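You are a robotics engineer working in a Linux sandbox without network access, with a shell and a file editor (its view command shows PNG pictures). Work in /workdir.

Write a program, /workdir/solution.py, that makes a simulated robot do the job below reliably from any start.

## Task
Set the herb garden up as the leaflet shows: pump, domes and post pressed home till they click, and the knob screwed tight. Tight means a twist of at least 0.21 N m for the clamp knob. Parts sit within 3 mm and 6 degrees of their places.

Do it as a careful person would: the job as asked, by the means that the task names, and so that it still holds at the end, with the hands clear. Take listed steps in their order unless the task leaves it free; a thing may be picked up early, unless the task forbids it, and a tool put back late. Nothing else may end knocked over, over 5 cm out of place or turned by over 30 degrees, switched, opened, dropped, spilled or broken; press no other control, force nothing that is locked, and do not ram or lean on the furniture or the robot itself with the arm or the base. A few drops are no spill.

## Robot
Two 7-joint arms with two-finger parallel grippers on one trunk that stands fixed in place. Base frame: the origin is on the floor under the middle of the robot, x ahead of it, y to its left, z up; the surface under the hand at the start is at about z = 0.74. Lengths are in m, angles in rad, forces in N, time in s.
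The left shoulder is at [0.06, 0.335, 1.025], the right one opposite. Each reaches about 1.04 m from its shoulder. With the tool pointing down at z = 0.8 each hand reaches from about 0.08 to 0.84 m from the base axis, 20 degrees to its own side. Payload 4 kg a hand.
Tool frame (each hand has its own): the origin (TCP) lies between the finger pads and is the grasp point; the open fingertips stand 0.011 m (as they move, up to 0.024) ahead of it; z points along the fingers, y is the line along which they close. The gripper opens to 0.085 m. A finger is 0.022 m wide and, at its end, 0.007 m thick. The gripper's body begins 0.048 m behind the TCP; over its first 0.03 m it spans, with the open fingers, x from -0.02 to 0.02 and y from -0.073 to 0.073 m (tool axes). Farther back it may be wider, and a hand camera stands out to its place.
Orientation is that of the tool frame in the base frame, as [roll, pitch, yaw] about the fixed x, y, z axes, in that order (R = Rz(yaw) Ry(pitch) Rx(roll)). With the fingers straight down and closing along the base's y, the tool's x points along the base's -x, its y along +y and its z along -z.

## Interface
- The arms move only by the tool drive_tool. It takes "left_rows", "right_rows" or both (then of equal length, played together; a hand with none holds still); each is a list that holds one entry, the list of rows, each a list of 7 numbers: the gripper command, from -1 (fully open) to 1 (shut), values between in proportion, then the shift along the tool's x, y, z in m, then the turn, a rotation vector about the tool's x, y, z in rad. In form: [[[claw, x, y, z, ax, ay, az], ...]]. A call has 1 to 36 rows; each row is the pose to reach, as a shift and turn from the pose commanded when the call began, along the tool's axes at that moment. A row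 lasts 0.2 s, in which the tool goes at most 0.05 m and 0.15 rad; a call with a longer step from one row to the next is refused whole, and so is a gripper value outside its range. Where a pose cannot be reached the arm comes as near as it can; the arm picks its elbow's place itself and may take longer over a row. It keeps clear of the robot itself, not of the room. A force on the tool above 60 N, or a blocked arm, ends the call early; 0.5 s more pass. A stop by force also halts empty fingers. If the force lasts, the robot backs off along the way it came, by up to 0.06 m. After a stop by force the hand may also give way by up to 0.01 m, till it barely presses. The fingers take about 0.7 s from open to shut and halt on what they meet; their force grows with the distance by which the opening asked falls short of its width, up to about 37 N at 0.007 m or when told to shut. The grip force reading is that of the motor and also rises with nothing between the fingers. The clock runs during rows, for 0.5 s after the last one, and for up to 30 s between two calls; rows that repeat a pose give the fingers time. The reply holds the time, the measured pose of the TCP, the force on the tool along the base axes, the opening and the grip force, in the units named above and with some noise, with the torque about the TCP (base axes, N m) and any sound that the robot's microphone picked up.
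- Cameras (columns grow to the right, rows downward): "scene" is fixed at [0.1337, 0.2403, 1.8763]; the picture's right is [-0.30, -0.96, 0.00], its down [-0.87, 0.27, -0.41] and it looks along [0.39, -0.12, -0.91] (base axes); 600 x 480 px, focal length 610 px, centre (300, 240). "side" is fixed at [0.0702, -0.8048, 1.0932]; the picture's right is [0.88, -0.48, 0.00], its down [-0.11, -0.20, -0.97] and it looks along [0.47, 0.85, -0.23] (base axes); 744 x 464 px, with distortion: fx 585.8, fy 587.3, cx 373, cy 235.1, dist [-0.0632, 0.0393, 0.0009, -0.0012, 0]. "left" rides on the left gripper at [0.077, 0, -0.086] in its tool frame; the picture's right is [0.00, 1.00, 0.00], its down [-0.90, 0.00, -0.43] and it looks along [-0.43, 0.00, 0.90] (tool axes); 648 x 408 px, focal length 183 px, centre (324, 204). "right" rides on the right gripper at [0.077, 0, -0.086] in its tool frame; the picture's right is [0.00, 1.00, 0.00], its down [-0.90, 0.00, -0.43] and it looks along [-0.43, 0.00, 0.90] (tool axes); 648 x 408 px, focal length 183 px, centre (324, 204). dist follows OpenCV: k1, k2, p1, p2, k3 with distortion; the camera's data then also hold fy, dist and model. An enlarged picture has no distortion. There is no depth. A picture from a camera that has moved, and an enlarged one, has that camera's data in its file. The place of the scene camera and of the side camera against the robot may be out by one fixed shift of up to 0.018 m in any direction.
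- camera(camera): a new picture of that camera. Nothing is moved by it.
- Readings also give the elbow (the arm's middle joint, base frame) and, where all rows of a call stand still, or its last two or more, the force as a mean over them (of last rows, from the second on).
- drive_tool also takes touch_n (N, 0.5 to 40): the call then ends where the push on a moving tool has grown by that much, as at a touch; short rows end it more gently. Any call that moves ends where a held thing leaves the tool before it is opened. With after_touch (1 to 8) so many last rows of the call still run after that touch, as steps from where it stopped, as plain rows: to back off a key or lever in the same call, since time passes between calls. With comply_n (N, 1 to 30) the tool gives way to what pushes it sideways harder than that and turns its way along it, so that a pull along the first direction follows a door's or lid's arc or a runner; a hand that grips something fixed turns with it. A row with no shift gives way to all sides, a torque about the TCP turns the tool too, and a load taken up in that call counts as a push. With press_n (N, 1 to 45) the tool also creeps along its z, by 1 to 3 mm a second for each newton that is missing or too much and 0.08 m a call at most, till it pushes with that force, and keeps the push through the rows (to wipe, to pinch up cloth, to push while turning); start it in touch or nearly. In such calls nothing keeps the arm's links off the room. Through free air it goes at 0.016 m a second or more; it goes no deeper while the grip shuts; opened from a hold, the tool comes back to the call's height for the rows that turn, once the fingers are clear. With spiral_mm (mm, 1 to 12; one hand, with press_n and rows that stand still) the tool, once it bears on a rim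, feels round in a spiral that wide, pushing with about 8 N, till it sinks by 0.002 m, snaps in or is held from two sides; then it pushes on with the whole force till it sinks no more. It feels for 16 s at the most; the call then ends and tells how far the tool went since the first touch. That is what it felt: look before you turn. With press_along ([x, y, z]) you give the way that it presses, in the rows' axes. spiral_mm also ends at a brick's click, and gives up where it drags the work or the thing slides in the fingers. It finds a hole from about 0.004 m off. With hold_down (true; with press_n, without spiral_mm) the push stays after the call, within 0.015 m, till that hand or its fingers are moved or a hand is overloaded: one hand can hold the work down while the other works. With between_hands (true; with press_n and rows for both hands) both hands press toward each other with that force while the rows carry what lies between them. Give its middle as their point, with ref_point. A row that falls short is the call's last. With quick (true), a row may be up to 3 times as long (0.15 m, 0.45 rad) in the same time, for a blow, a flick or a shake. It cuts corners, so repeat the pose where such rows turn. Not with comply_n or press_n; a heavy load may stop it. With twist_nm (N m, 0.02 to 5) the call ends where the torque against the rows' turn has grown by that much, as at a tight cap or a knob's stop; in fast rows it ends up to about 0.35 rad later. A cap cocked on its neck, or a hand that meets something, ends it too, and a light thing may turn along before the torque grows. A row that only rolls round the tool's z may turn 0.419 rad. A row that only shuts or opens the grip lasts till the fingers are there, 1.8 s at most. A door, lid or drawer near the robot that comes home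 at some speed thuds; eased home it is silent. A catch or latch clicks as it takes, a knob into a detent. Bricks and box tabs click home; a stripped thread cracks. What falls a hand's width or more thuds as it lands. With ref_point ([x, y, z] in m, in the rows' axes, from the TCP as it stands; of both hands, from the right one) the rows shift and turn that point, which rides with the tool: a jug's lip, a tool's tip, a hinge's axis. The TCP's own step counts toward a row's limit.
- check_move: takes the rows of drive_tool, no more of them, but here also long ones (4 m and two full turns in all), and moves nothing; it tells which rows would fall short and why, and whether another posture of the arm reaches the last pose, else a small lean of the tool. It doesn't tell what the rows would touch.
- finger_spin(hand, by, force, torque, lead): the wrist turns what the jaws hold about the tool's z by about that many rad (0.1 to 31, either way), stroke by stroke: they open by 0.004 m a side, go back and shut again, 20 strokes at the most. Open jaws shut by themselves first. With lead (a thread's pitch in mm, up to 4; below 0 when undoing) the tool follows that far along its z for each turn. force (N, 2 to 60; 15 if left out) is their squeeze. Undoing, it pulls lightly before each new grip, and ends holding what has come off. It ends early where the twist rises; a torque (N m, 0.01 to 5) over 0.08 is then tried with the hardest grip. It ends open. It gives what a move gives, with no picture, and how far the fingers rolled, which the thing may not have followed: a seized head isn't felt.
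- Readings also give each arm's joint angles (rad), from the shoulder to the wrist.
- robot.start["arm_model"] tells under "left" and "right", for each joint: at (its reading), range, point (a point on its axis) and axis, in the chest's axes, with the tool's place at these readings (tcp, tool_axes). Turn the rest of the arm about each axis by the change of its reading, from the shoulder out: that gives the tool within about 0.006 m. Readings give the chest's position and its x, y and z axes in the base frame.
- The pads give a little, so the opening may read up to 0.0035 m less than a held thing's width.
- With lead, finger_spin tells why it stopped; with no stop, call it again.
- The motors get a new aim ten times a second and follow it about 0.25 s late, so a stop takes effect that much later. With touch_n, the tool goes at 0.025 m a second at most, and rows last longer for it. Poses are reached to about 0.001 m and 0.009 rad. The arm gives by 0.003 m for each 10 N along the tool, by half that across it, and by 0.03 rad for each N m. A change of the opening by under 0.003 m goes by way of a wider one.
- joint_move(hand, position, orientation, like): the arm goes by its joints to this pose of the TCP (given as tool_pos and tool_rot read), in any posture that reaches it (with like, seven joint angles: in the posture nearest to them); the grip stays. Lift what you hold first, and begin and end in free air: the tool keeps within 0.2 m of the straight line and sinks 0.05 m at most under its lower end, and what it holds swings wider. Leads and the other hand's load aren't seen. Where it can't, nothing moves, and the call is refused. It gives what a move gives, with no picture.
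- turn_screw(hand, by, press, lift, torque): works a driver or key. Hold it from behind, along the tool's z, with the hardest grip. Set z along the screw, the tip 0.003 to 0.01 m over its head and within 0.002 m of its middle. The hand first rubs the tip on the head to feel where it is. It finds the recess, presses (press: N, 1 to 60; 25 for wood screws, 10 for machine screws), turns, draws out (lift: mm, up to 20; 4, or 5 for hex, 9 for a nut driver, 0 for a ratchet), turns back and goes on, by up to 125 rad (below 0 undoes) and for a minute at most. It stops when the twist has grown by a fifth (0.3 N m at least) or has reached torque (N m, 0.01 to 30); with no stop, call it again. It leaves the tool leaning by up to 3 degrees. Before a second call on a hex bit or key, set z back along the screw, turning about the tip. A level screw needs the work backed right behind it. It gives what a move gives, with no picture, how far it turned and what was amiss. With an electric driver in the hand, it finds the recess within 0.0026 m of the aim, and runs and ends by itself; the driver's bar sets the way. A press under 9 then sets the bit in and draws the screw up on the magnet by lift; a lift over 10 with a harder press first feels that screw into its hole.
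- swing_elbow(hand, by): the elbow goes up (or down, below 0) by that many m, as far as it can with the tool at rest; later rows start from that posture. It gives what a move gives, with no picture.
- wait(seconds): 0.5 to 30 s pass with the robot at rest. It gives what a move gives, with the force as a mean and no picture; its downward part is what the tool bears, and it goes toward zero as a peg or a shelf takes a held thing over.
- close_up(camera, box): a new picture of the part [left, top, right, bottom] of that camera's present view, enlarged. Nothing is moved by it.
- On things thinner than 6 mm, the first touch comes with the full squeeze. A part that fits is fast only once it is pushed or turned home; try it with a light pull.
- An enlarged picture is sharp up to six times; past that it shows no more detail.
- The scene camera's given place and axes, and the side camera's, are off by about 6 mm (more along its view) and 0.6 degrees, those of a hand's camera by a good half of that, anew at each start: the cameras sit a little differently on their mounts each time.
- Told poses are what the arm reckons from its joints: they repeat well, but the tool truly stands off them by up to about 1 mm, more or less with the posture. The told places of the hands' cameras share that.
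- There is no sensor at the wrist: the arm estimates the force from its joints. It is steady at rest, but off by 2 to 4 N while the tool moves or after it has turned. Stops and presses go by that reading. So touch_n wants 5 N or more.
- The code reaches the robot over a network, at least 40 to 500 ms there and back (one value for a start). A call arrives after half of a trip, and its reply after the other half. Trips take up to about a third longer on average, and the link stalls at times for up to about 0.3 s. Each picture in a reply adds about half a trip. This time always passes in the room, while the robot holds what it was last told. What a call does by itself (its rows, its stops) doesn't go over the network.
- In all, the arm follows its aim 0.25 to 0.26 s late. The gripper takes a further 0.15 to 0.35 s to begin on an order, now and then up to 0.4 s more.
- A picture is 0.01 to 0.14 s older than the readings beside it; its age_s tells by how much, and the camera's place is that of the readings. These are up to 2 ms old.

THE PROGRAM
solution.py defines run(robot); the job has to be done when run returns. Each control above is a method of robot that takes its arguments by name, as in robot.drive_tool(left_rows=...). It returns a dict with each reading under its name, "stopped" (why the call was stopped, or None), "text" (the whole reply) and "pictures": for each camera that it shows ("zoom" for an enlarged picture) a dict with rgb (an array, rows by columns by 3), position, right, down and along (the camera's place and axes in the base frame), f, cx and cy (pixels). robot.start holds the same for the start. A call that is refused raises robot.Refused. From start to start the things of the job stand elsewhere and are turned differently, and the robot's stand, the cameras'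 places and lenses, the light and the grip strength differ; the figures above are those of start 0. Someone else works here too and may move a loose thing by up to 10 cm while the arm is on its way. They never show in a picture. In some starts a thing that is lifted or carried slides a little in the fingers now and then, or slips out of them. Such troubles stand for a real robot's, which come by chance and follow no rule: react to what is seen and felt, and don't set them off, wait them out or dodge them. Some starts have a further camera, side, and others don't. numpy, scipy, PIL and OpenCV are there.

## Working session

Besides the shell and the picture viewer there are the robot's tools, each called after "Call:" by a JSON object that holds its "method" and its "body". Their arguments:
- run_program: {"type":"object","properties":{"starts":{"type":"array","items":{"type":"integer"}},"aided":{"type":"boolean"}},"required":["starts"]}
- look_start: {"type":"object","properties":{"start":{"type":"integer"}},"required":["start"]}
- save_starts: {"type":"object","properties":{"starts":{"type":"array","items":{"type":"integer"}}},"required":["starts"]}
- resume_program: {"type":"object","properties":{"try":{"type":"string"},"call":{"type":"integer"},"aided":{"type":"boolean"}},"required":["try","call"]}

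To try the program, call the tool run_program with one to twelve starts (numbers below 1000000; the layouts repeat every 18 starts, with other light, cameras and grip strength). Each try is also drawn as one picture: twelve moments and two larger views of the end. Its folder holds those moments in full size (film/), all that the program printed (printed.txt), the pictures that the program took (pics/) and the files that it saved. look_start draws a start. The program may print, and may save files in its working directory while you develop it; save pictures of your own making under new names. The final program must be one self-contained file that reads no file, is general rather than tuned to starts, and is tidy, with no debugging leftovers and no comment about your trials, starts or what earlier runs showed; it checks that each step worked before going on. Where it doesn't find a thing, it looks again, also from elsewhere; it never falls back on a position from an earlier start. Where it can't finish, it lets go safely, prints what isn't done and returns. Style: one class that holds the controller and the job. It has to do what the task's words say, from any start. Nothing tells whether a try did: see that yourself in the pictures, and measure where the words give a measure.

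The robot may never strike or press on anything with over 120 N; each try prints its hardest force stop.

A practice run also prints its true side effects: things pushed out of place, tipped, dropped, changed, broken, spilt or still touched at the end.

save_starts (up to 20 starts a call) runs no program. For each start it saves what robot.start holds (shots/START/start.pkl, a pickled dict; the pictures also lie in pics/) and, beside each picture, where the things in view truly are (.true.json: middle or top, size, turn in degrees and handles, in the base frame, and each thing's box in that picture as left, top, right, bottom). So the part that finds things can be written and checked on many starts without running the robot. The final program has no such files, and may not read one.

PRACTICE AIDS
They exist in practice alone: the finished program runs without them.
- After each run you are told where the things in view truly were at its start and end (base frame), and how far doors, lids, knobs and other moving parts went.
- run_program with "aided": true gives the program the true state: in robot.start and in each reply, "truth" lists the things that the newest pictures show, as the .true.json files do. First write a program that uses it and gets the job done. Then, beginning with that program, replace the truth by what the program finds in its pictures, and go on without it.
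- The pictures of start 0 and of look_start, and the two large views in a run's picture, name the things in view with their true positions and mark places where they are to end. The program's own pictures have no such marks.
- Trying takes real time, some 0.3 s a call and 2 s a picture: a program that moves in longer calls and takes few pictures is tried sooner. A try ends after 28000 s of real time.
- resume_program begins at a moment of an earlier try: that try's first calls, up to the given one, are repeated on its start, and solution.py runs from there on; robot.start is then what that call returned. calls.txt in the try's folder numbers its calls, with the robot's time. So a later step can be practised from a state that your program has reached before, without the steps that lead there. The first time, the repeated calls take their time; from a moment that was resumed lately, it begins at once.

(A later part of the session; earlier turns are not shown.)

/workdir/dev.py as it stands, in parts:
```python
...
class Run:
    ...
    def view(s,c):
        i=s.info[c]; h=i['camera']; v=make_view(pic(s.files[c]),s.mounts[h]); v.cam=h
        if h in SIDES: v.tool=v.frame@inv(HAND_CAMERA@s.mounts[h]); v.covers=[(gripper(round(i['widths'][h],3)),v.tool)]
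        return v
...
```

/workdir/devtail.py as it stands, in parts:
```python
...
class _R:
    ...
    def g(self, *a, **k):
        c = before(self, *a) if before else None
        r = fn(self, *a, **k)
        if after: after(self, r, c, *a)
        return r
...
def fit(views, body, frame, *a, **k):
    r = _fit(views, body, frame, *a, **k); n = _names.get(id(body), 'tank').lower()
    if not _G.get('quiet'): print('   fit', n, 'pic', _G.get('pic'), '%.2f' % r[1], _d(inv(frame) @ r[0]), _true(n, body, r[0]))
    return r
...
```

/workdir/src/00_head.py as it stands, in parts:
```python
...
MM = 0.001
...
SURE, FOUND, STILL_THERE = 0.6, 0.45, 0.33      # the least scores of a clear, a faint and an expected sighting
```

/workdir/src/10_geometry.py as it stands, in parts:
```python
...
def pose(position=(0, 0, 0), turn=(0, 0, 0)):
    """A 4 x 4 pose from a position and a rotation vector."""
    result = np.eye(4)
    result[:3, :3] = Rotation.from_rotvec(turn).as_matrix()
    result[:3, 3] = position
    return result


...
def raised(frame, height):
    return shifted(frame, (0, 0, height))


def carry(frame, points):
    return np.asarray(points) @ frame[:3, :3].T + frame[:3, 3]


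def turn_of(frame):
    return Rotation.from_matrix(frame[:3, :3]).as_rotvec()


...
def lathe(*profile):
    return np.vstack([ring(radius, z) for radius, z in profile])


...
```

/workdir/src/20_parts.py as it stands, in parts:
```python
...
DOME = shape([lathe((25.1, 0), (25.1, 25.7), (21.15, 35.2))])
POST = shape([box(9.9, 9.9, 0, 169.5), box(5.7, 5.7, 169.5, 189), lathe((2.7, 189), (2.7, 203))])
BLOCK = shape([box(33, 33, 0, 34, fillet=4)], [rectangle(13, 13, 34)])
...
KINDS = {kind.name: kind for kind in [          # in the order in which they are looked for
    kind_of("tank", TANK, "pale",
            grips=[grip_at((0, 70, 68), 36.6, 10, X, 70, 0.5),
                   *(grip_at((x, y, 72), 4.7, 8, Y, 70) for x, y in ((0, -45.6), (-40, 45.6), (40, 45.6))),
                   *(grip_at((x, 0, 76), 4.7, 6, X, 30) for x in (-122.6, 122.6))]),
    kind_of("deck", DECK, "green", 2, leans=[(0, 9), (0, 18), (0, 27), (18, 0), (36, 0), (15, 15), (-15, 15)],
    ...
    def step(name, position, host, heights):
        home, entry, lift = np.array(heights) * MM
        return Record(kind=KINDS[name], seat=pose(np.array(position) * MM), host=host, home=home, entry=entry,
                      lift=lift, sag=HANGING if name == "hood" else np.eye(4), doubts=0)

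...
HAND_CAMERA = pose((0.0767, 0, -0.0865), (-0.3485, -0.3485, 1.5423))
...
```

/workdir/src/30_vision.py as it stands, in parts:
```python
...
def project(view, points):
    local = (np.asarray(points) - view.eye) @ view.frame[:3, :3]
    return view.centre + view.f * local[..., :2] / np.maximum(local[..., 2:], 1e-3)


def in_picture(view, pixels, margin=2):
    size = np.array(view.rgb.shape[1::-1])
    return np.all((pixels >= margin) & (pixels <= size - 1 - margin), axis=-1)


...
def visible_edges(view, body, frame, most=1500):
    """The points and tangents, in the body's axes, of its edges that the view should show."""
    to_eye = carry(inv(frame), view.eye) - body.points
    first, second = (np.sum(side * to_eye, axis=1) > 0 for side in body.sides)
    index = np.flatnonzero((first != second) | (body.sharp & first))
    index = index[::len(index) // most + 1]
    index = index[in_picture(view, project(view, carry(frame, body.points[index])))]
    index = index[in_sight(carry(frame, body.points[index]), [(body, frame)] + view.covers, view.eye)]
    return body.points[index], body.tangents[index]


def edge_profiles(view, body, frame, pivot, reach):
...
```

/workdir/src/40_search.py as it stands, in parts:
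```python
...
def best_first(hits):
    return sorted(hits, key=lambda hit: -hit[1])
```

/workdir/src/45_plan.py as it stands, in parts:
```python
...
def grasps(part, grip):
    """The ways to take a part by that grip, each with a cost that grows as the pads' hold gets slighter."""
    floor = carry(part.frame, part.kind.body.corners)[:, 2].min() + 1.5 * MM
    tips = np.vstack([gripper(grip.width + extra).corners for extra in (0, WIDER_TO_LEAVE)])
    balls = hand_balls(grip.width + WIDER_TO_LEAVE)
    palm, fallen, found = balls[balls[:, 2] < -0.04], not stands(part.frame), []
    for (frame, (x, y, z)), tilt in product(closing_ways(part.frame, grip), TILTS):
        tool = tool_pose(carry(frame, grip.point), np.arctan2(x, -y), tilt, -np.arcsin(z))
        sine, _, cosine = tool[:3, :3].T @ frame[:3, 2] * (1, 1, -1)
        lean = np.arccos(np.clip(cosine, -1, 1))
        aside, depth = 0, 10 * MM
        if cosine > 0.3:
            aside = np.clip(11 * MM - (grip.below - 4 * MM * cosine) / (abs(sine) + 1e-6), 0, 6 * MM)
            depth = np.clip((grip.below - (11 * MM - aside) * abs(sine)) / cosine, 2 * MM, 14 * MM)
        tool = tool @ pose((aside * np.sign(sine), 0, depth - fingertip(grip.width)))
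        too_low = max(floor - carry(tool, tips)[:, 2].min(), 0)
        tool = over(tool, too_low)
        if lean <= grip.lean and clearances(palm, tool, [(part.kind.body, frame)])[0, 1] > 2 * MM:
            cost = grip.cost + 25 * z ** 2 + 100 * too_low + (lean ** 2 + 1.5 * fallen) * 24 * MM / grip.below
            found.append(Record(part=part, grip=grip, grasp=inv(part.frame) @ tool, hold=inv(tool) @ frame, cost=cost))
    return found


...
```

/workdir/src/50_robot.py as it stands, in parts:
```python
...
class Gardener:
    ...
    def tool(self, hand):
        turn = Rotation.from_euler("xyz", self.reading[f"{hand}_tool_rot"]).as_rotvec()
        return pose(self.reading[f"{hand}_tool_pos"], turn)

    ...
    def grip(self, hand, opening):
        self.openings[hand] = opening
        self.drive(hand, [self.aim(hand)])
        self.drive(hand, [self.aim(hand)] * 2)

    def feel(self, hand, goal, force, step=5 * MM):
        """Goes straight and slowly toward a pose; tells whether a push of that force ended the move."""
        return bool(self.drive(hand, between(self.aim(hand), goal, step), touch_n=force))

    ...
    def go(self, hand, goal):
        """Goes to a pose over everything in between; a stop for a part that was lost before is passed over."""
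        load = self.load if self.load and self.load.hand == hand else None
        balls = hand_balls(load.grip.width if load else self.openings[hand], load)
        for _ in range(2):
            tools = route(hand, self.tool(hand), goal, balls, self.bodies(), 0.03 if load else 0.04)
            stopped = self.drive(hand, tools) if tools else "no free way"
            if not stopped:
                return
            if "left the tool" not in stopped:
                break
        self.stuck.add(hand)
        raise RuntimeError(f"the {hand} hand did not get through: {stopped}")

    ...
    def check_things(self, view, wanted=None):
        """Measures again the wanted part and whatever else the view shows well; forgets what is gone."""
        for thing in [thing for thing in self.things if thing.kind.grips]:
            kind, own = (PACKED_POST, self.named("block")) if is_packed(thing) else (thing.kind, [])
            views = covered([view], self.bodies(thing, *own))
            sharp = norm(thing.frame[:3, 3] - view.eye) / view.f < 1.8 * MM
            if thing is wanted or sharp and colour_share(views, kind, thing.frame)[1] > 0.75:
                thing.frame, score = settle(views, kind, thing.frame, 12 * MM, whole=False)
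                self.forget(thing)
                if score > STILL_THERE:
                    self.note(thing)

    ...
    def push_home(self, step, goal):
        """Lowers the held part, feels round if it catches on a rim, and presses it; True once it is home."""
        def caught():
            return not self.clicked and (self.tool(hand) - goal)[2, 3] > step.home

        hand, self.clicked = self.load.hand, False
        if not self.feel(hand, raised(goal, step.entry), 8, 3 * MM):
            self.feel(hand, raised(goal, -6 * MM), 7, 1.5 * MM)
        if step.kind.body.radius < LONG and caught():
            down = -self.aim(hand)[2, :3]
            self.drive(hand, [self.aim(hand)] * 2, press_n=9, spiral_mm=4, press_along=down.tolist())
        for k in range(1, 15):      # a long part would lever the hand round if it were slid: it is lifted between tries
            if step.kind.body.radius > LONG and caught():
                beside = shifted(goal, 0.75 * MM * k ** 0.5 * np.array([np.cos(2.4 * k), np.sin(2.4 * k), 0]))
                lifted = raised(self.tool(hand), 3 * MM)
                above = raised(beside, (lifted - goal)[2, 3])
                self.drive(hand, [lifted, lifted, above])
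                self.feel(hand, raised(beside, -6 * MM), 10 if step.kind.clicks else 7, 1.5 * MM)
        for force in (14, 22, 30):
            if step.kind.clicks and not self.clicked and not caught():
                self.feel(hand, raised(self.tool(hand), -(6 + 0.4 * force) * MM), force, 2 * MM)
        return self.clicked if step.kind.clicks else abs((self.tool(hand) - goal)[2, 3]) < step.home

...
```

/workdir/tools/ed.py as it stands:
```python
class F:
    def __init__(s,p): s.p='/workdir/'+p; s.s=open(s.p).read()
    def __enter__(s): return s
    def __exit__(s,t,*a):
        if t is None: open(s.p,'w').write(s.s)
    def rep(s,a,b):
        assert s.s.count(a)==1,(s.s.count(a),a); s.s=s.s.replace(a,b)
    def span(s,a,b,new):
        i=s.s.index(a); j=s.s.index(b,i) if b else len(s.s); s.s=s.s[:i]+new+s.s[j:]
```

View /workdir/v/s.png

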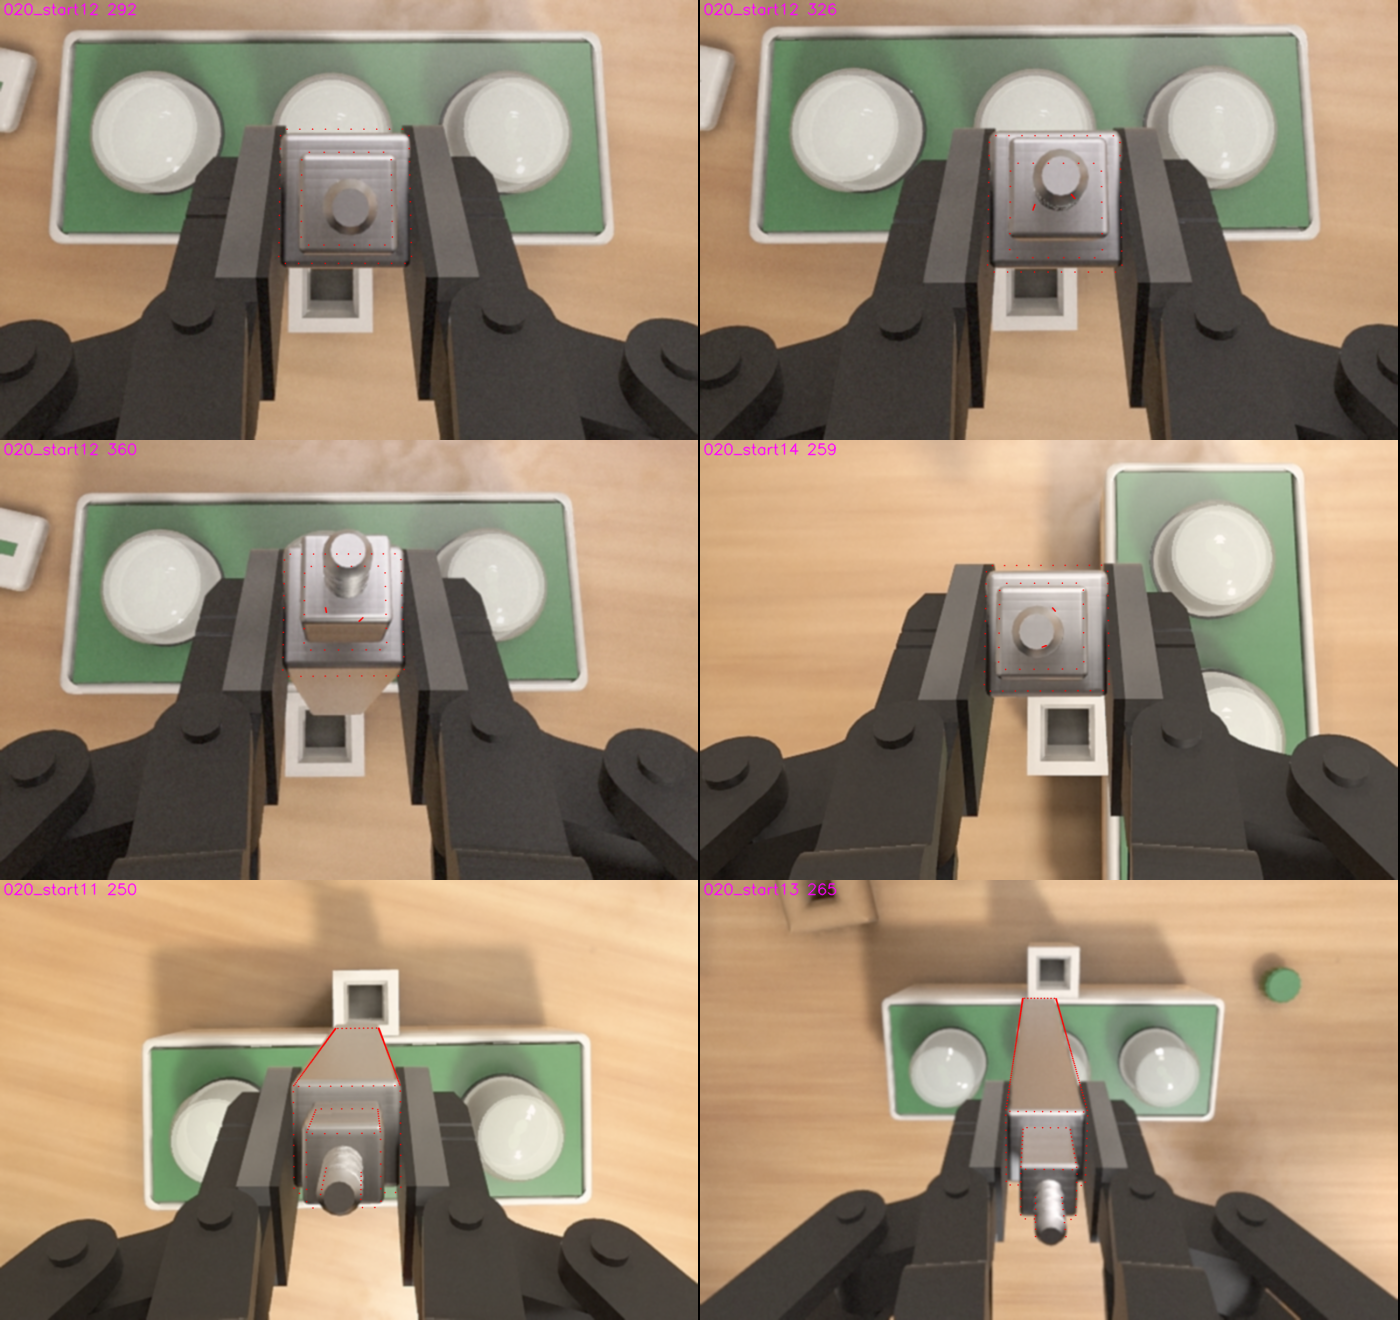

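```bash
cd /workdir; cat > tools/test_load.py <<'E'
import sys; sys.path.insert(0,'/workdir')
from dev import *
import re,time
def cases(pat):
    for d in sorted(glob.glob(pat)):
        n=os.path.basename(d); L=open(d+'/log.txt').read().split('\n'); R=None; g=None
        for a,b in zip(L,L[1:]):
            m=re.match(r'  PLAN (\w+) .*grip \[([^]]*)\]',a)
            if m: g=(m[1],np.array(m[2].split(),float)*MM)
            m=re.match(r'   fit (\w+) pic (\d+)',a); m2=re.match(r'   fit (\w+) pic (\d+)',b)
            if m and m2 and m.groups()==m2.groups() and g and g[0]==m[1]:
                R=R or Run(n); yield n,R,int(m[2]),g
for pat in sys.argv[1:]:
  for n,R,c,(name,point) in cases(pat):
    v=R.view(c); hold=R.info[c]['hold']
    if hold is None: continue
    f=v.tool@hold; body=KINDS[name].body; pivot=pose(carry(f,point),turn_of(v.tool)); t=time.time()
    def F(start,slide,sink,turn): return fit([v],body,pivot@pose(turn=(0,start,0))@inv(pivot)@f,(slide,0.5*MM,sink,0.015,turn,0.015),pivot,0.4*MM)
    a=F(0,1.5*MM,.5*MM,.03); old=F(0,8*MM,8*MM,.3); B=[F(s,8*MM,8*MM,.1) for s in (-.3,-.15,0,.15,.3)]; b=max(B,key=lambda r:r[1])
    T=[t for t in R.info[c]['truth'] if t['name'].split()[-1]==name]
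    if not T: continue
    tr=min(T,key=lambda t:norm(carry(f,body.middle)-t['centre']))
    def E(r): return '%.2f e%.1f l%.0f'%(r[1],norm(carry(r[0],body.middle)-tr['centre'])/MM,np.degrees(np.arccos(min(1,r[0][2,2]))))
    if max(b[1],old[1])>a[1]+0.03 or norm(carry(a[0],body.middle)-tr['centre'])>3.5*MM or a[1]<0.5: print(n,c,name,'true l',tr['tilt'],'| narrow',E(a),'| old',E(old),'| new',E(b),flush=True)
E
timeout 550 python tools/test_load.py 'runs/020_*' > /tmp/a.txt & timeout 550 python tools/test_load.py 'runs/017_*' 'runs/018_*' > /tmp/b.txt; wait; cat /tmp/a.txt /tmp/b.txt
```

```text
020_start10 221 dome true l 0 | narrow 0.83 e2.5 l0 | old 0.88 e1.9 l0 | new 0.88 e1.9 l0
020_start10 268 hood true l 0 | narrow 0.59 e0.7 l1 | old 0.59 e0.5 l1 | new 0.63 e0.7 l1
020_start11 190 dome true l 1 | narrow 0.84 e1.9 l1 | old 0.88 e1.5 l1 | new 0.88 e1.5 l1
020_start11 206 dome true l 0 | narrow 0.84 e1.1 l0 | old 0.88 e0.7 l0 | new 0.88 e0.7 l0
020_start11 222 dome true l 1 | narrow 0.82 e1.3 l1 | old 0.87 e1.1 l1 | new 0.88 e1.1 l1
020_start11 286 knob true l 0 | narrow 0.77 e1.9 l1 | old 0.81 e1.9 l1 | new 0.81 e1.9 l1
020_start12 326 post true l 6 | narrow 0.67 e7.2 l0 | old 0.81 e3.6 l4 | new 0.80 e3.0 l7
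020_start12 360 post true l 8 | narrow 0.69 e9.7 l1 | old 0.71 e9.7 l1 | new 0.74 e7.9 l8
020_start12 377 post true l 16 | narrow 0.54 e17.7 l2 | old 0.47 e36.9 l16 | new 0.71 e3.5 l16
020_start12 386 post true l 18 | narrow 0.55 e19.7 l0 | old 0.41 e37.7 l12 | new 0.77 e23.2 l1
020_start12 423 post true l 92 | narrow 0.63 e1.6 l89 | old 0.67 e15.1 l87 | new 0.70 e11.3 l99
020_start13 265 post true l 0 | narrow 0.70 e1.5 l0 | old 0.75 e2.5 l0 | new 0.75 e2.5 l0
020_start14 259 post true l 0 | narrow 0.80 e2.0 l2 | old 0.82 e2.5 l0 | new 0.84 e2.9 l2
020_start15 182 dome true l 0 | narrow 0.56 e2.5 l0 | old 0.81 e0.5 l0 | new 0.81 e0.5 l1
020_start15 244 post true l 0 | narrow 0.66 e1.5 l1 | old 0.70 e9.2 l1 | new 0.70 e9.2 l1
020_start16 61 deck true l 1 | narrow 0.44 e6.2 l1 | old 0.88 e1.1 l1 | new 0.88 e1.1 l1
020_start16 157 plug true l 0 | narrow 0.69 e0.6 l1 | old 0.84 e2.6 l1 | new 0.85 e2.6 l1
020_start16 279 dome true l 2 | narrow 0.44 e4.3 l1 | old 0.88 e1.4 l3 | new 0.88 e1.4 l3
017_start1 235 dome true l 1 | narrow 0.81 e1.5 l1 | old 0.85 e1.2 l1 | new 0.85 e1.2 l1
017_start2 130 plug true l 3 | narrow 0.66 e4.4 l3 | old 0.88 e1.6 l3 | new 0.88 e1.6 l3
017_start2 166 plug true l 1 | narrow 0.64 e6.7 l2 | old 0.83 e0.7 l1 | new 0.83 e0.7 l1
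017_start2 285 knob true l 0 | narrow 0.74 e0.9 l0 | old 0.78 e1.5 l1 | new 0.78 e1.9 l4
017_start7 271 hood true l 0 | narrow 0.57 e0.4 l1 | old 0.49 e2.0 l2 | new 0.61 e0.4 l1
017_start8 74 deck true l 1 | narrow 0.46 e7.9 l2 | old 0.86 e1.2 l1 | new 0.86 e1.2 l1
017_start9 254 dome true l 0 | narrow 0.84 e1.6 l0 | old 0.87 e1.3 l0 | new 0.87 e1.3 l0
018_start10 42 pump true l 1 | narrow 0.78 e1.3 l1 | old 0.82 e1.0 l1 | new 0.82 e1.5 l1
018_start10 351 dome true l 1 | narrow 0.64 e3.8 l2 | old 0.88 e1.9 l1 | new 0.88 e1.9 l1
018_start10 387 dome true l 0 | narrow 0.79 e3.1 l0 | old 0.88 e2.2 l0 | new 0.88 e2.2 l0
018_start10 450 hood true l 0 | narrow 0.57 e2.0 l0 | old 0.64 e0.3 l1 | new 0.64 e0.3 l1
018_start10 507 knob true l 1 | narrow 0.71 e1.7 l0 | old 0.79 e1.0 l0 | new 0.79 e1.0 l0
018_start10 524 knob true l 0 | narrow 0.76 e1.5 l1 | old 0.82 e0.6 l0 | new 0.82 e0.6 l0
018_start12 214 basket true l 12 | narrow 0.58 e4.0 l0 | old 0.79 e0.7 l12 | new 0.79 e0.7 l12
018_start12 232 basket true l 8 | narrow 0.59 e3.1 l2 | old 0.84 e1.3 l8 | new 0.84 e1.3 l8
018_start12 253 basket true l 10 | narrow 0.60 e2.4 l2 | old 0.77 e0.6 l11 | new 0.78 e0.6 l11
018_start12 292 basket true l 12 | narrow 0.58 e4.0 l1 | old 0.80 e0.8 l12 | new 0.80 e0.8 l12
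018_start12 331 basket true l 15 | narrow 0.55 e4.0 l2 | old 0.80 e0.6 l15 | new 0.80 e0.6 l15
018_start12 370 basket true l 13 | narrow 0.57 e4.3 l1 | old 0.79 e0.4 l13 | new 0.79 e0.4 l13
018_start12 409 basket true l 8 | narrow 0.60 e1.8 l2 | old 0.78 e0.8 l9 | new 0.79 e0.8 l9
018_start12 415 basket true l 8 | narrow 0.56 e1.8 l2 | old 0.78 e0.8 l8 | new 0.78 e0.8 l8
018_start12 448 basket true l 10 | narrow 0.60 e2.5 l1 | old 0.78 e0.3 l10 | new 0.78 e0.3 l10
018_start12 460 basket true l 7 | narrow 0.58 e1.4 l1 | old 0.80 e0.1 l7 | new 0.80 e0.1 l7
018_start14 138 basket true l 8 | narrow 0.40 e4.1 l1 | old 0.46 e2.1 l4 | new 0.45 e5.7 l4
```

```bash
cd /workdir; cat src/40_search.py; sed -n 60,172p src/10_geometry.py
```

```text
# ---------------------------------------------------------------- finding parts

def colour_match(tones, colour):
    """From 0 to 1: how well tones go with a colour, under any likely light."""
    def ramp(values, none, full):
        return np.clip((values - none) / (full - none), 0, 1)

    brightness, reddish, yellowish = np.moveaxis(tones, -1, 0)
    if colour == "green":
        return ramp(reddish, 0.0, -0.2) * ramp(yellowish, 0.0, 0.1)
    if colour == "blue":
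        return ramp(yellowish, 0.0, -0.15) * ramp(reddish + yellowish, 0.0, -0.15)
    if colour == "dark":
        return (ramp(brightness, -0.25, -0.45) * ramp(reddish + yellowish, 1.25, 0.95)
                * ramp(np.minimum(reddish, yellowish), -0.35, -0.2))
    if colour == "pale":
        return ramp(brightness, -0.9, -0.6) * ramp(np.abs(reddish) + np.abs(yellowish), 0.75, 0.5)
    return np.ones_like(brightness)


def colour_share(views, kind, frame):
    """How much of a part at that pose has its colour, and how much of it is in sight at all."""
    points, matches = carry(frame, kind.body.inside), []
    for view in views:
        pixels = project(view, points)
        seen = in_picture(view, pixels) & in_sight(points, view.covers, view.eye)
        matches += list(colour_match(sample(view.tones, pixels[None])[0, seen], kind.colour))
    return sum(matches) / max(len(matches), 1), len(matches) / len(points) / len(views)


def free_depths(view):
    """For each pixel, how far the view reaches before one of its covers ends it."""
    height, width = view.rgb.shape[:2]
    pixels = np.stack(np.meshgrid(np.arange(1.5, width, 4), np.arange(1.5, height, 4)), axis=-1)
    rays = np.dstack([(pixels - view.centre) / view.f, np.ones(pixels.shape[:2])])
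    depths = 2 * first_hits(view.covers, view.eye, carry(view.frame, 2 * rays.reshape(-1, 3)))
    depths = cv2.erode(np.float32(depths.reshape(pixels.shape[:2])), np.ones((3, 3)), borderValue=-1)
    return cv2.resize(depths + 0.015, (width, height), interpolation=cv2.INTER_NEAREST)


def edge_pixels(view, body, frame):
    return np.rint(project(view, carry(frame, visible_edges(view, body, frame)[0]))).astype(int)


def explained_edges(view):
    """1 along the edges of the view's covers, which speak for no other part, else 0."""
    explained = np.zeros(view.rgb.shape[:2], np.float32)
    for body, frame in view.covers:
        for pixel in edge_pixels(view, body, frame):
            cv2.circle(explained, pixel.tolist(), 3, 1, -1)
    return explained


def edge_fields(view, reach):
    """For eight directions: how clear an unexplained edge across it lies within reach of each pixel."""
    right, down = (cv2.Sobel(view.tones, cv2.CV_32F, k, 1 - k, scale=0.4) for k in (1, 0))
    xx, yy, xy = (np.sum(a * b, axis=-1) for a, b in ((right, right), (down, down), (right, down)))
    marks = (xx + yy) / (xx + yy + 4 * FAINT_EDGE ** 2 + 6 * np.median(xx + yy))
    marks *= 1 - cv2.dilate(view.explained, np.ones((3, 3)))
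    angles = np.arctan2(2 * xy, xx - yy)
    disc = cv2.getStructuringElement(cv2.MORPH_ELLIPSE, (2 * int(0.7 * reach) + 1,) * 2)
    fields = [cv2.dilate(marks * np.maximum(np.cos(angles - k * np.pi / 4), 0) ** 2, disc) for k in range(8)]
    fields = np.array([cv2.GaussianBlur(field, (0, 0), 0.4 * reach) for field in fields])
    return fields - 0.5 * fields.mean(axis=0)


def chart_of(view, kind, spots, step):
    """A view made ready for trying a kind of part at many spots: its covers give way to a map of depths."""
    distance = norm(spots.mean(axis=0) + TABLE * UP - view.eye)
    return changed(view, covers=[], depths=free_depths(view), cell=0.2 * distance,
                   tint=colour_match(view.tones, kind.colour),
                   fields=edge_fields(view, max(0.6 * step * view.f / distance, 1.5)))


def chart_points(chart, spots, points):
    """For each spot and each point shifted by it: its pixel's flat index, whether it shows, and its ray's slopes."""
    height, width = chart.depths.shape
    first, second = (np.float32(part @ chart.frame[:3, :3]).T for part in (spots - chart.eye, points))
    x, y, z = first[:, :, None] + second[:, None, :]
    z = np.maximum(z, np.float32(MM))
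    slopes = x / z, y / z
    columns, rows = (np.clip(slope * np.float32(chart.f) + np.float32(centre + 0.5), 0, size - 1).astype(np.int32)
                     for slope, centre, size in zip(slopes, chart.centre, (width, height)))
    pixels = rows * width + columns
    return pixels, z < chart.depths.take(pixels), slopes


def coloured_spots(charts, points, spots, needed):
    """The spots by which the points can be shifted so that enough of them show, with the right colour."""
    matched = seen = np.zeros(len(spots))
    for chart in charts:
        pixels, shown, _ = chart_points(chart, spots, points)
        matched, seen = matched + (chart.tint.take(pixels) * shown).mean(axis=1), seen + shown.mean(axis=1)
    return spots[(seen >= needed * len(charts)) & (matched > (needed + 0.2) * seen)]


def outline_scores(charts, body, frame, spots):
    """How well the body's outline meets edges when it is shifted to each of the spots."""
    met, seen = np.zeros((2, len(spots)))
    for chart in charts:
        cells = np.floor(spots[:, :2] / chart.cell) @ (1, 1000)
        for members in (cells == k for k in np.unique(cells)):
            points, tangents = visible_edges(chart, body, shifted(frame, spots[members].mean(axis=0)), most=120)
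            if len(points) >= 10:
                pixels, shown, slopes = chart_points(chart, spots[members], carry(frame, points))
                x, y, z = np.float32(tangents @ frame[:3, :3].T @ chart.frame[:3, :3]).T
                angles = np.arctan2(x - z * slopes[0], z * slopes[1] - y)
                directions = np.rint(angles * np.float32(8 / np.pi)).astype(np.int32) & 7
                met[members] += np.mean(chart.fields.take(directions * chart.depths.size + pixels) * shown, axis=1)
                seen[members] += shown.mean(axis=1)
    return met / np.maximum(seen, 0.7 * len(charts))


def grid_step(kind):
    return max(5 * MM, kind.body.radius / 14)


def turned_copies(kind, rest):
    """The resting pose at enough headings to meet any of them within a step of the grid."""
    if kind.name == "leaflet":      # it faces the robot
        return [upright((0, 0, 0), yaw) @ rest for yaw in np.radians(np.arange(-120, -59, 5))]
    symmetry = kind.symmetry if abs(rest[2, 2]) > 0.99 else 1
    radius = norm(carry(rest, kind.body.corners)[:, :2], axis=1).max()
    count = 1 if symmetry == ROUND else int(2 * np.pi / symmetry * radius / (1.5 * grid_step(kind))) + 1
    return [upright((0, 0, 0), 2 * np.pi * k / (count * symmetry)) @ rest for k in range(count)]


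def area_round(middle, reach):
    return np.clip(np.add.outer(middle[:2], (-reach, reach)), WORK_AREA[:, :1], WORK_AREA[:, 1:])


def spaced_best(places, scores, count, gap):
    """The indices of the highest scores, leaving out places beside a better one."""
    scores, best = np.array(scores), []
    while len(best) < count and scores.max(initial=0) > 0.05:
        best.append(scores.argmax())
        scores[norm(places - places[best[-1]], axis=1) < gap] = 0
    return best


def clashes(body, frame, others):
    """Whether the body would reach well into one of the others."""
    inside = carry(frame, body.inside)
    return any(np.mean(distance_to(*other, inside) < -2 * MM) > 0.15 for other in others)


def candidates(views, kind, area, count, fallen):
    """Rough poses, well apart and the likeliest first, of such a part within the area.

    It stands on the table; if it may have fallen, it rests in any way on whatever is beneath it.
    """
    step = grid_step(kind)
    spots = grid(area, step)
    spots[:, 2] = 0.13 * (1 - first_hits(views[0].covers, spots + (TABLE + 0.13) * UP, spots + TABLE * UP))
    bridged = np.c_[spots[:, :2], [spots[near, 2].max() for near in
                                   KDTree(spots[:, :2]).query_ball_point(spots[:, :2], 0.4 * kind.body.radius)]]
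    spots = np.unique(np.vstack([spots * (1, 1, 0), spots, bridged]), axis=0) if fallen else spots[spots[:, 2] < MM]
    middles = spots + carry(kind.rests[0], kind.body.middle)
    spots = spots[np.all([in_picture(view, project(view, middles)) for view in views], axis=0)]
    if not len(spots):
        return []
    charts, frames, scores = [chart_of(view, kind, spots, step) for view in views], [], []
    for rest in [rest for rest in kind.rests if fallen or stands(rest)] + (kind.leans if len(views) > 1 else []):
        for frame in turned_copies(kind, rest):
            inside = carry(frame, kind.body.inside)
            left = coloured_spots(charts, inside, coloured_spots(charts, inside[:4], spots, 0.2), 0.35)
            outlines = outline_scores(charts, kind.body, frame, left)
            for i in spaced_best(left, outlines, count, 2 * step):
                frames.append(shifted(frame, left[i]))
                scores.append(outlines[i])
    places = np.array([[*carry(frame, kind.body.middle), *3 * step * frame[:3, 2]] for frame in frames])
    frames = [frames[i] for i in spaced_best(places, scores, 4 * count, 3 * step)]
    return [frame for frame in frames if not clashes(kind.body, frame, views[0].covers)][:count]


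def settle(views, kind, frame, reach, whole=True, loose=False):
    """Fits a part by sliding and turning it a little where it rests, or in any way if it is loose.

    Gives its pose and a score up to 1.
    """
    turn = min(reach / kind.body.radius, 0.35)
    spin = 0 if kind.symmetry == ROUND and (loose or abs(frame[2, 2]) > 0.99) else turn
    pivot, spread = upright(carry(frame, kind.body.middle)), (reach, reach, 0, 0, 0, spin)
    if loose:
        spin = min(spin * kind.body.radius / norm(kind.body.half[:2]), 0.6)
        pivot, spread = frame @ pose(kind.body.middle), (reach, reach, reach, turn, turn, spin)
    tolerance = max(0.5 * MM, *(1.2 * norm(frame[:3, 3] - view.eye) / view.f for view in views))
    frame, score = fit(views, kind.body, frame, spread, pivot, tolerance)
    share, seen = colour_share(views, kind, frame)
    return frame, score * min(share / 0.7, 1) * (min(seen / 0.5, 1) if whole else 1)


def search(views, kind, area, count=1, fallen=False, seats=()):
    """The likeliest poses of such parts, on one of the seats or else clear of the covers, with their scores."""
    def rated(frame, score):
        marks = [view.explained[y, x] for view in views for x, y in edge_pixels(view, kind.body, frame)]
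        return frame, score - max(sum(marks) / max(len(marks), 1) - 0.08, 0)

    views = [changed(view, explained=explained_edges(view)) for view in views]
    hits, reach = [], 1.5 * grid_step(kind)
    for frame in candidates(views, kind, area, 2 * count + (10 if fallen else 4), fallen):
        hits.append(rated(*settle(views, kind, frame, reach)))
        if fallen and len(views) > 1:
            frame, score = settle(views, kind, frame, reach + 4 * MM, loose=True)
            hits.append(rated(frame, score - 0.06))     # a freer fit has to be clearly the better one
    found, taken = [], list(views[0].covers)
    for frame, score in best_first(hits):
        if not clashes(kind.body, frame, taken):
            found.append((frame, score))
            taken.append((kind.body, frame))
    for seat in seats:      # there its edges run close to those of the seat
        frame, score = settle(views, kind, seat, reach, whole=False, loose=True)
        found.append(rated(frame, score + 0.13))
    return best_first(found)[:count]


def best_first(hits):
    return sorted(hits, key=lambda hit: -hit[1])
def over(tool, height):
    """The tool moved upward, but square to the line along which its fingers close."""
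    way = UP - tool[:3, Y] * tool[2, Y]
    return shifted(tool, height * way / way[2])


def part_way(move, share):
    return pose(move[:3, 3] * share, turn_of(move) * share)


def between(first, second, step, turn_step=0.1):
    """Poses along the straight way from one pose to another, the first left out."""
    move = inv(first) @ second
    count = int(max(norm(move[:3, 3]) / step, norm(turn_of(move)) / turn_step)) + 1
    return [first @ part_way(move, k / count) for k in range(1, count + 1)]


def ring(radius, z, x=0.0, count=24):
    angles = np.arange(count) * 2 * np.pi / count
    return np.c_[x + radius * np.cos(angles), radius * np.sin(angles), np.full(count, z)] * MM


def rectangle(half_x, half_y, z, x=0.0, y=0.0):
    corners = ((-1, -1), (1, -1), (1, 1), (-1, 1))
    return np.array([(x + a * half_x, y + b * half_y, z) for a, b in corners]) * MM


def lathe(*profile):
    return np.vstack([ring(radius, z) for radius, z in profile])


def box(half_x, half_y, low, high, x=0.0, y=0.0, fillet=0.0):
    """The corner points of a box; a fillet rounds all of its edges."""
    core = np.vstack([rectangle(half_x - fillet, half_y - fillet, z, x, y)
                      for z in (low + fillet, high - fillet)])
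    if not fillet:
        return core
    ball = np.vstack([ring(fillet * np.cos(a), fillet * np.sin(a), count=12)
                      for a in np.radians(np.arange(-90, 91, 30))])
    return (core[:, None] + ball).reshape(-1, 3)


def shape(solids, loops=(), spacing=2.0):
    """A body of convex solids, with extra outlines on its upper faces, sampled along its edges."""
    edges, faces = [], []
    for points in solids:
        hull = ConvexHull(points)
        faces.append(np.unique(hull.equations.round(6), axis=0))
        for i, neighbours in enumerate(hull.neighbors):
            for k, j in enumerate(neighbours):
                first, second = hull.equations[i, :3], hull.equations[j, :3]
                if i < j and first @ second < 0.9999:
                    edges.append((*points[np.delete(hull.simplices[i], k)], first, second,
                                  first @ second < 0.75))
    for loop in loops:
        edges += [(a, b, UP, UP, True) for a, b in zip(loop, np.roll(loop, -1, axis=0))]
    samples = []
    for a, b, first, second, sharp in edges:
        length = norm(b - a)
        count = int(length / (spacing * MM) + 0.6)
        samples += [(*(a + (b - a) * (k + 0.5) / count), *((b - a) / length), *first, *second, sharp)
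                    for k in range(count)]
    samples, corners = np.array(samples), np.vstack(solids)
    low, high = corners.min(axis=0), corners.max(axis=0)
    body = Record(solids=solids, loops=loops, faces=faces, corners=corners,
                  middle=(low + high) / 2, half=(high - low) / 2, radius=norm(high - low) / 2,
                  points=samples[:, :3], tangents=samples[:, 3:6],
                  sides=(samples[:, 6:9], samples[:, 9:12]), sharp=samples[:, 12] > 0)
    scatter = np.random.default_rng(0).uniform(low, high, (3000, 3))
    body.inside = scatter[distance_to(body, np.eye(4), scatter) < -MM][:30]
    return body


def middle_of(thing):
    return carry(thing.frame, thing.kind.body.middle)


def joined(members):
    """One body made of several, each given with its pose."""
    return shape([carry(frame, solid) for body, frame in members for solid in body.solids],
                 [carry(frame, loop) for body, frame in members for loop in body.loops], spacing=3)


def first_hits(bodies, starts, ends):
    """The share of the way from each start to its end at which a body is met; 1 where none is."""
    starts, ends = np.broadcast_arrays(starts, ends)
    shares = np.ones(len(starts))
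    for body, frame in bodies:
        points, rays = carry(inv(frame), starts), (ends - starts) @ frame[:3, :3]
        near = np.flatnonzero(norm(np.cross(body.middle - points, rays), axis=1) < body.radius * norm(rays, axis=1))
        for faces in body.faces if len(near) else ():
            height = points[near] @ faces[:, :3].T + faces[:, 3] + 0.15 * MM
            rate = rays[near] @ faces[:, :3].T + 1e-12
            crossing = -height / rate
            enter = np.where(rate < 0, crossing, 0).max(axis=1)
            leave = np.where(rate > 0, crossing, 1).min(axis=1)
            shares[near] = np.minimum(shares[near], np.where(enter < leave, enter, 1))
    return shares


def in_sight(points, bodies, eye):
    """Which of the points can be seen from the eye, past the bodies."""
    return first_hits(bodies, points, eye) == 1


def grid(area, step, z=0.0):
    return np.array(list(product(*(np.arange(low, high, step) for low, high in area), [z]))).reshape(-1, 3)


def distance_to(body, frame, points):
    """A lower bound on each point's distance from the body; below zero inside it."""
    points = carry(inv(frame), points)
    return np.min([(points @ faces[:, :3].T + faces[:, 3]).max(axis=1) for faces in body.faces], axis=0)
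```

```bash
cd /workdir; rm -rf src_ctx4; cp -r src src_ctx4; python - <<'E'
import sys; sys.path.insert(0,'tools')
from ed import F
with F('src/30_vision.py') as f:
    f.rep("""    index = index[::len(index) // most + 1]
    index = index[in_picture(view, project(view, carry(frame, body.points[index])))]
""","""    index = index[::len(index) // most + 1]
    index = index[in_picture(view, project(view, carry(frame, body.points[index])))]
    spans = norm(np.cross(body.tangents[index], to_eye[index]), axis=1) / np.sum(to_eye[index] ** 2, axis=1)
    shares = np.minimum(4 * spans / spans.max(initial=1e-9), 1)     # a foreshortened edge gets fewer points
    index = index[np.diff(np.floor(np.cumsum(shares) + 0.5), prepend=0) > 0]
""")
with F('src/20_parts.py') as f:
    f.rep("lathe((2.7, 189), (2.7, 203))])","lathe((2.7, 189), (2.7, 203))], spacing=1)")
E
sed -i 's/    if hold is None: continue/    if hold is None or name!=os.environ.get("ONLY",name): continue/; s/    if max(b\[1\],old/    if os.environ.get("ONLY") or max(b[1],old/' tools/test_load.py; ONLY=post timeout 550 python tools/test_load.py 'runs/020_*' 'runs/017_*' 'runs/018_*'
```

```text
020_start10 249 post true l 0 | narrow 0.79 e2.3 l1 | old 0.76 e1.9 l1 | new 0.79 e2.2 l1
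020_start11 250 post true l 0 | narrow 0.71 e1.8 l0 | old 0.69 e2.2 l0 | new 0.72 e2.1 l0
020_start12 292 post true l 1 | narrow 0.78 e0.8 l1 | old 0.79 e2.2 l1 | new 0.79 e6.4 l2
020_start12 326 post true l 6 | narrow 0.67 e7.3 l1 | old 0.64 e12.1 l3 | new 0.81 e2.6 l6
020_start12 360 post true l 8 | narrow 0.67 e9.5 l0 | old 0.68 e8.3 l1 | new 0.76 e4.2 l8
020_start12 377 post true l 16 | narrow 0.49 e17.3 l1 | old 0.51 e36.7 l16 | new 0.73 e2.0 l16
020_start12 386 post true l 18 | narrow 0.53 e20.0 l0 | old 0.58 e28.0 l3 | new 0.74 e2.4 l18
020_start12 423 post true l 92 | narrow 0.63 e1.9 l89 | old 0.68 e15.5 l84 | new 0.68 e15.4 l84
020_start12 439 post true l 0 | narrow 0.65 e1.4 l1 | old 0.66 e1.6 l1 | new 0.67 e2.2 l1
020_start13 265 post true l 0 | narrow 0.67 e1.4 l0 | old 0.74 e2.5 l0 | new 0.75 e2.5 l0
020_start14 259 post true l 0 | narrow 0.81 e2.2 l2 | old 0.80 e2.7 l0 | new 0.83 e2.9 l2
020_start15 244 post true l 0 | narrow 0.67 e1.1 l1 | old 0.66 e5.6 l0 | new 0.66 e5.9 l0
020_start16 297 post true l 0 | narrow 0.76 e0.4 l0 | old 0.75 e0.7 l0 | new 0.75 e0.7 l0
020_start17 241 post true l 1 | narrow 0.78 e1.0 l1 | old 0.80 e1.9 l1 | new 0.79 e2.1 l1
017_start1 264 post true l 1 | narrow 0.66 e1.0 l1 | old 0.68 e2.8 l1 | new 0.68 e3.2 l1
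017_start2 250 post true l 0 | narrow 0.78 e1.2 l1 | old 0.78 e1.3 l1 | new 0.78 e1.2 l1
017_start3 300 post true l 1 | narrow 0.70 e0.7 l1 | old 0.71 e2.4 l1 | new 0.71 e2.2 l1
017_start7 253 post true l 1 | narrow 0.72 e0.6 l1 | old 0.73 e2.9 l1 | new 0.74 e2.8 l1
017_start9 283 post true l 0 | narrow 0.67 e1.2 l1 | old 0.67 e2.6 l1 | new 0.67 e2.3 l1
018_start10 415 post true l 1 | narrow 0.80 e3.2 l1 | old 0.60 e7.5 l7 | new 0.80 e1.6 l1
```

```bash
cd /workdir; python - <<'E'
import sys; sys.path.insert(0,'tools')
from ed import F
with F('src/50_robot.py') as f:
    f.span("""        load = self.load
        frame = view.tool @ load.hold
        pivot""","""        if score > STILL_THERE:
            load.hold""","""        def fit_from(angle, slide, sink, turn):
            start = pivot @ pose(turn=(0, angle, 0)) @ inv(pivot) @ view.tool @ load.hold
            return fit([view], load.part.kind.body, start, (slide, 0.5 * MM, sink, 0.015, turn, 0.015), pivot, 0.4 * MM)

        load = self.load
        pivot = pose(carry(view.tool @ load.hold, load.grip.point), turn_of(view.tool))
        close = fit_from(0, 1.5 * MM, 0.5 * MM, min(0.03, 1.5 * MM / load.grip.point[2]))
        wide = best_first([fit_from(angle, 8 * MM, 8 * MM, 0.1) for angle in np.linspace(-0.3, 0.3, 5)])[0]
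        frame, score = wide if wide[1] > close[1] + 0.06 else close
""")
    f.rep("""            if step.kind.clicks and not self.clicked and not caught():
                self.feel(hand, raised(self.tool(hand), -(6 + 0.4 * force) * MM), force, 2 * MM)
""","""            deeper = raised(self.tool(hand), -(6 + 0.4 * force) * MM)
            if not step.kind.clicks or self.clicked or caught() or not self.feel(hand, deeper, force, 2 * MM):
                break
""")
with F('src/45_plan.py') as f:
    f.rep("""            cost = grip.cost + 25 * z ** 2 + 100 * too_low + (lean ** 2 + 1.5 * fallen) * 24 * MM / grip.below
""","""            end_on = norm((inv(frame) @ tool @ HAND_CAMERA)[:2, 3]) < 15 * MM      # the camera can't see its foot
            cost = (grip.cost + 25 * z ** 2 + 100 * too_low + (lean ** 2 + 1.5 * fallen) * 24 * MM / grip.below
                    + 150 * end_on * grip.point[2] ** 2)
""")
E
cat tools/ed.py; grep -n -A16 "def measure_load" src/50_robot.py; head -30 tools/test_search.py
```

```text
class F:
    def __init__(s,p): s.p='/workdir/'+p; s.s=open(s.p).read()
    def __enter__(s): return s
    def __exit__(s,t,*a):
        if t is None: open(s.p,'w').write(s.s)
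    def rep(s,a,b):
        assert s.s.count(a)==1,(s.s.count(a),a); s.s=s.s.replace(a,b)
    def span(s,a,b,new):
        i=s.s.index(a); j=s.s.index(b,i) if b else len(s.s); s.s=s.s[:i]+new+s.s[j:]
352:    def measure_load(self, view):
353-        """Finds how the part sits in the fingers; it may have slid, or turned between the pads."""
354-        def fit_from(angle, slide, sink, turn):
355-            start = pivot @ pose(turn=(0, angle, 0)) @ inv(pivot) @ view.tool @ load.hold
356-            return fit([view], load.part.kind.body, start, (slide, 0.5 * MM, sink, 0.015, turn, 0.015), pivot, 0.4 * MM)
357-
358-        load = self.load
359-        pivot = pose(carry(view.tool @ load.hold, load.grip.point), turn_of(view.tool))
360-        close = fit_from(0, 1.5 * MM, 0.5 * MM, min(0.03, 1.5 * MM / load.grip.point[2]))
361-        wide = best_first([fit_from(angle, 8 * MM, 8 * MM, 0.1) for angle in np.linspace(-0.3, 0.3, 5)])[0]
362-        frame, score = wide if wide[1] > close[1] + 0.06 else close
363-        if score > STILL_THERE:
364-            load.hold = inv(view.tool) @ frame
365-
366-    def move_aside(self, part, keep_free=()):
367-        """Stands a part on a free place or, failing that, lays it there; False if no hand can get at it."""
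368-        obstacles = self.bodies(part)
exec(open('/workdir/dev.py').read())
import time
ims=[];FP=[]
for s in map(int,sys.argv[1:]):
    p,T=scene_of(s); v=make_view(p); T=true_things(T); spots=((.28,1.0),(-.55,.75)); out=''; t00=time.time()
    for k in KINDS.values():
        t0=time.time(); R=search(v,k,([upright(TABLE*UP,a) for a in np.radians(np.arange(-115,-64,5))] if k.name=='leaflet' else turned_copies(k,pose(TABLE*UP))),spots,v.covers,k.count+1); out+=' '+k.name[:4]
        for i,(f,sc) in enumerate(R):
            c=[g for n,g in T if n==k.name]; e=min([norm((g-f)[:2,3]) for g in c]+[9])
            if i<k.count:
                v.covers.append((k.body,f)); out+=' %.2f'%sc+('' if e<.06 or not c else '!!')
                if c and k.symmetry<ROUND and abs(wrap((yaw_of(f)-yaw_of(c[0]))*k.symmetry))/k.symmetry>.12: out+='YAW'
                if k.name=='leaflet': out+='(%.2f %.2f %d)'%(*f[:2,3],np.degrees(yaw_of(f)))
            else:
                out+=' [%.2f]'%sc
                if sc>.45 and k.name!='leaflet': FP.append((draw(v,[(k.body,f)],2,crop=True),f'{s} {k.name} {sc:.2f} {f[:2,3].round(2)}'))
        if len(R)<k.count: out+=' MISSING'
        if time.time()-t0>3: out+=' %.0fs'%(time.time()-t0)
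    print(s,out,'%.0fs'%(time.time()-t00),flush=True)
    c=v.covers; v.covers=[]; ims.append(draw(v,c,1,crop=True))
sheet(ims[:4],'v/a.png',2,(900,600))
if FP: sheet([a for a,b in FP],'v/b.png',6,(260,200),[b for a,b in FP])
```

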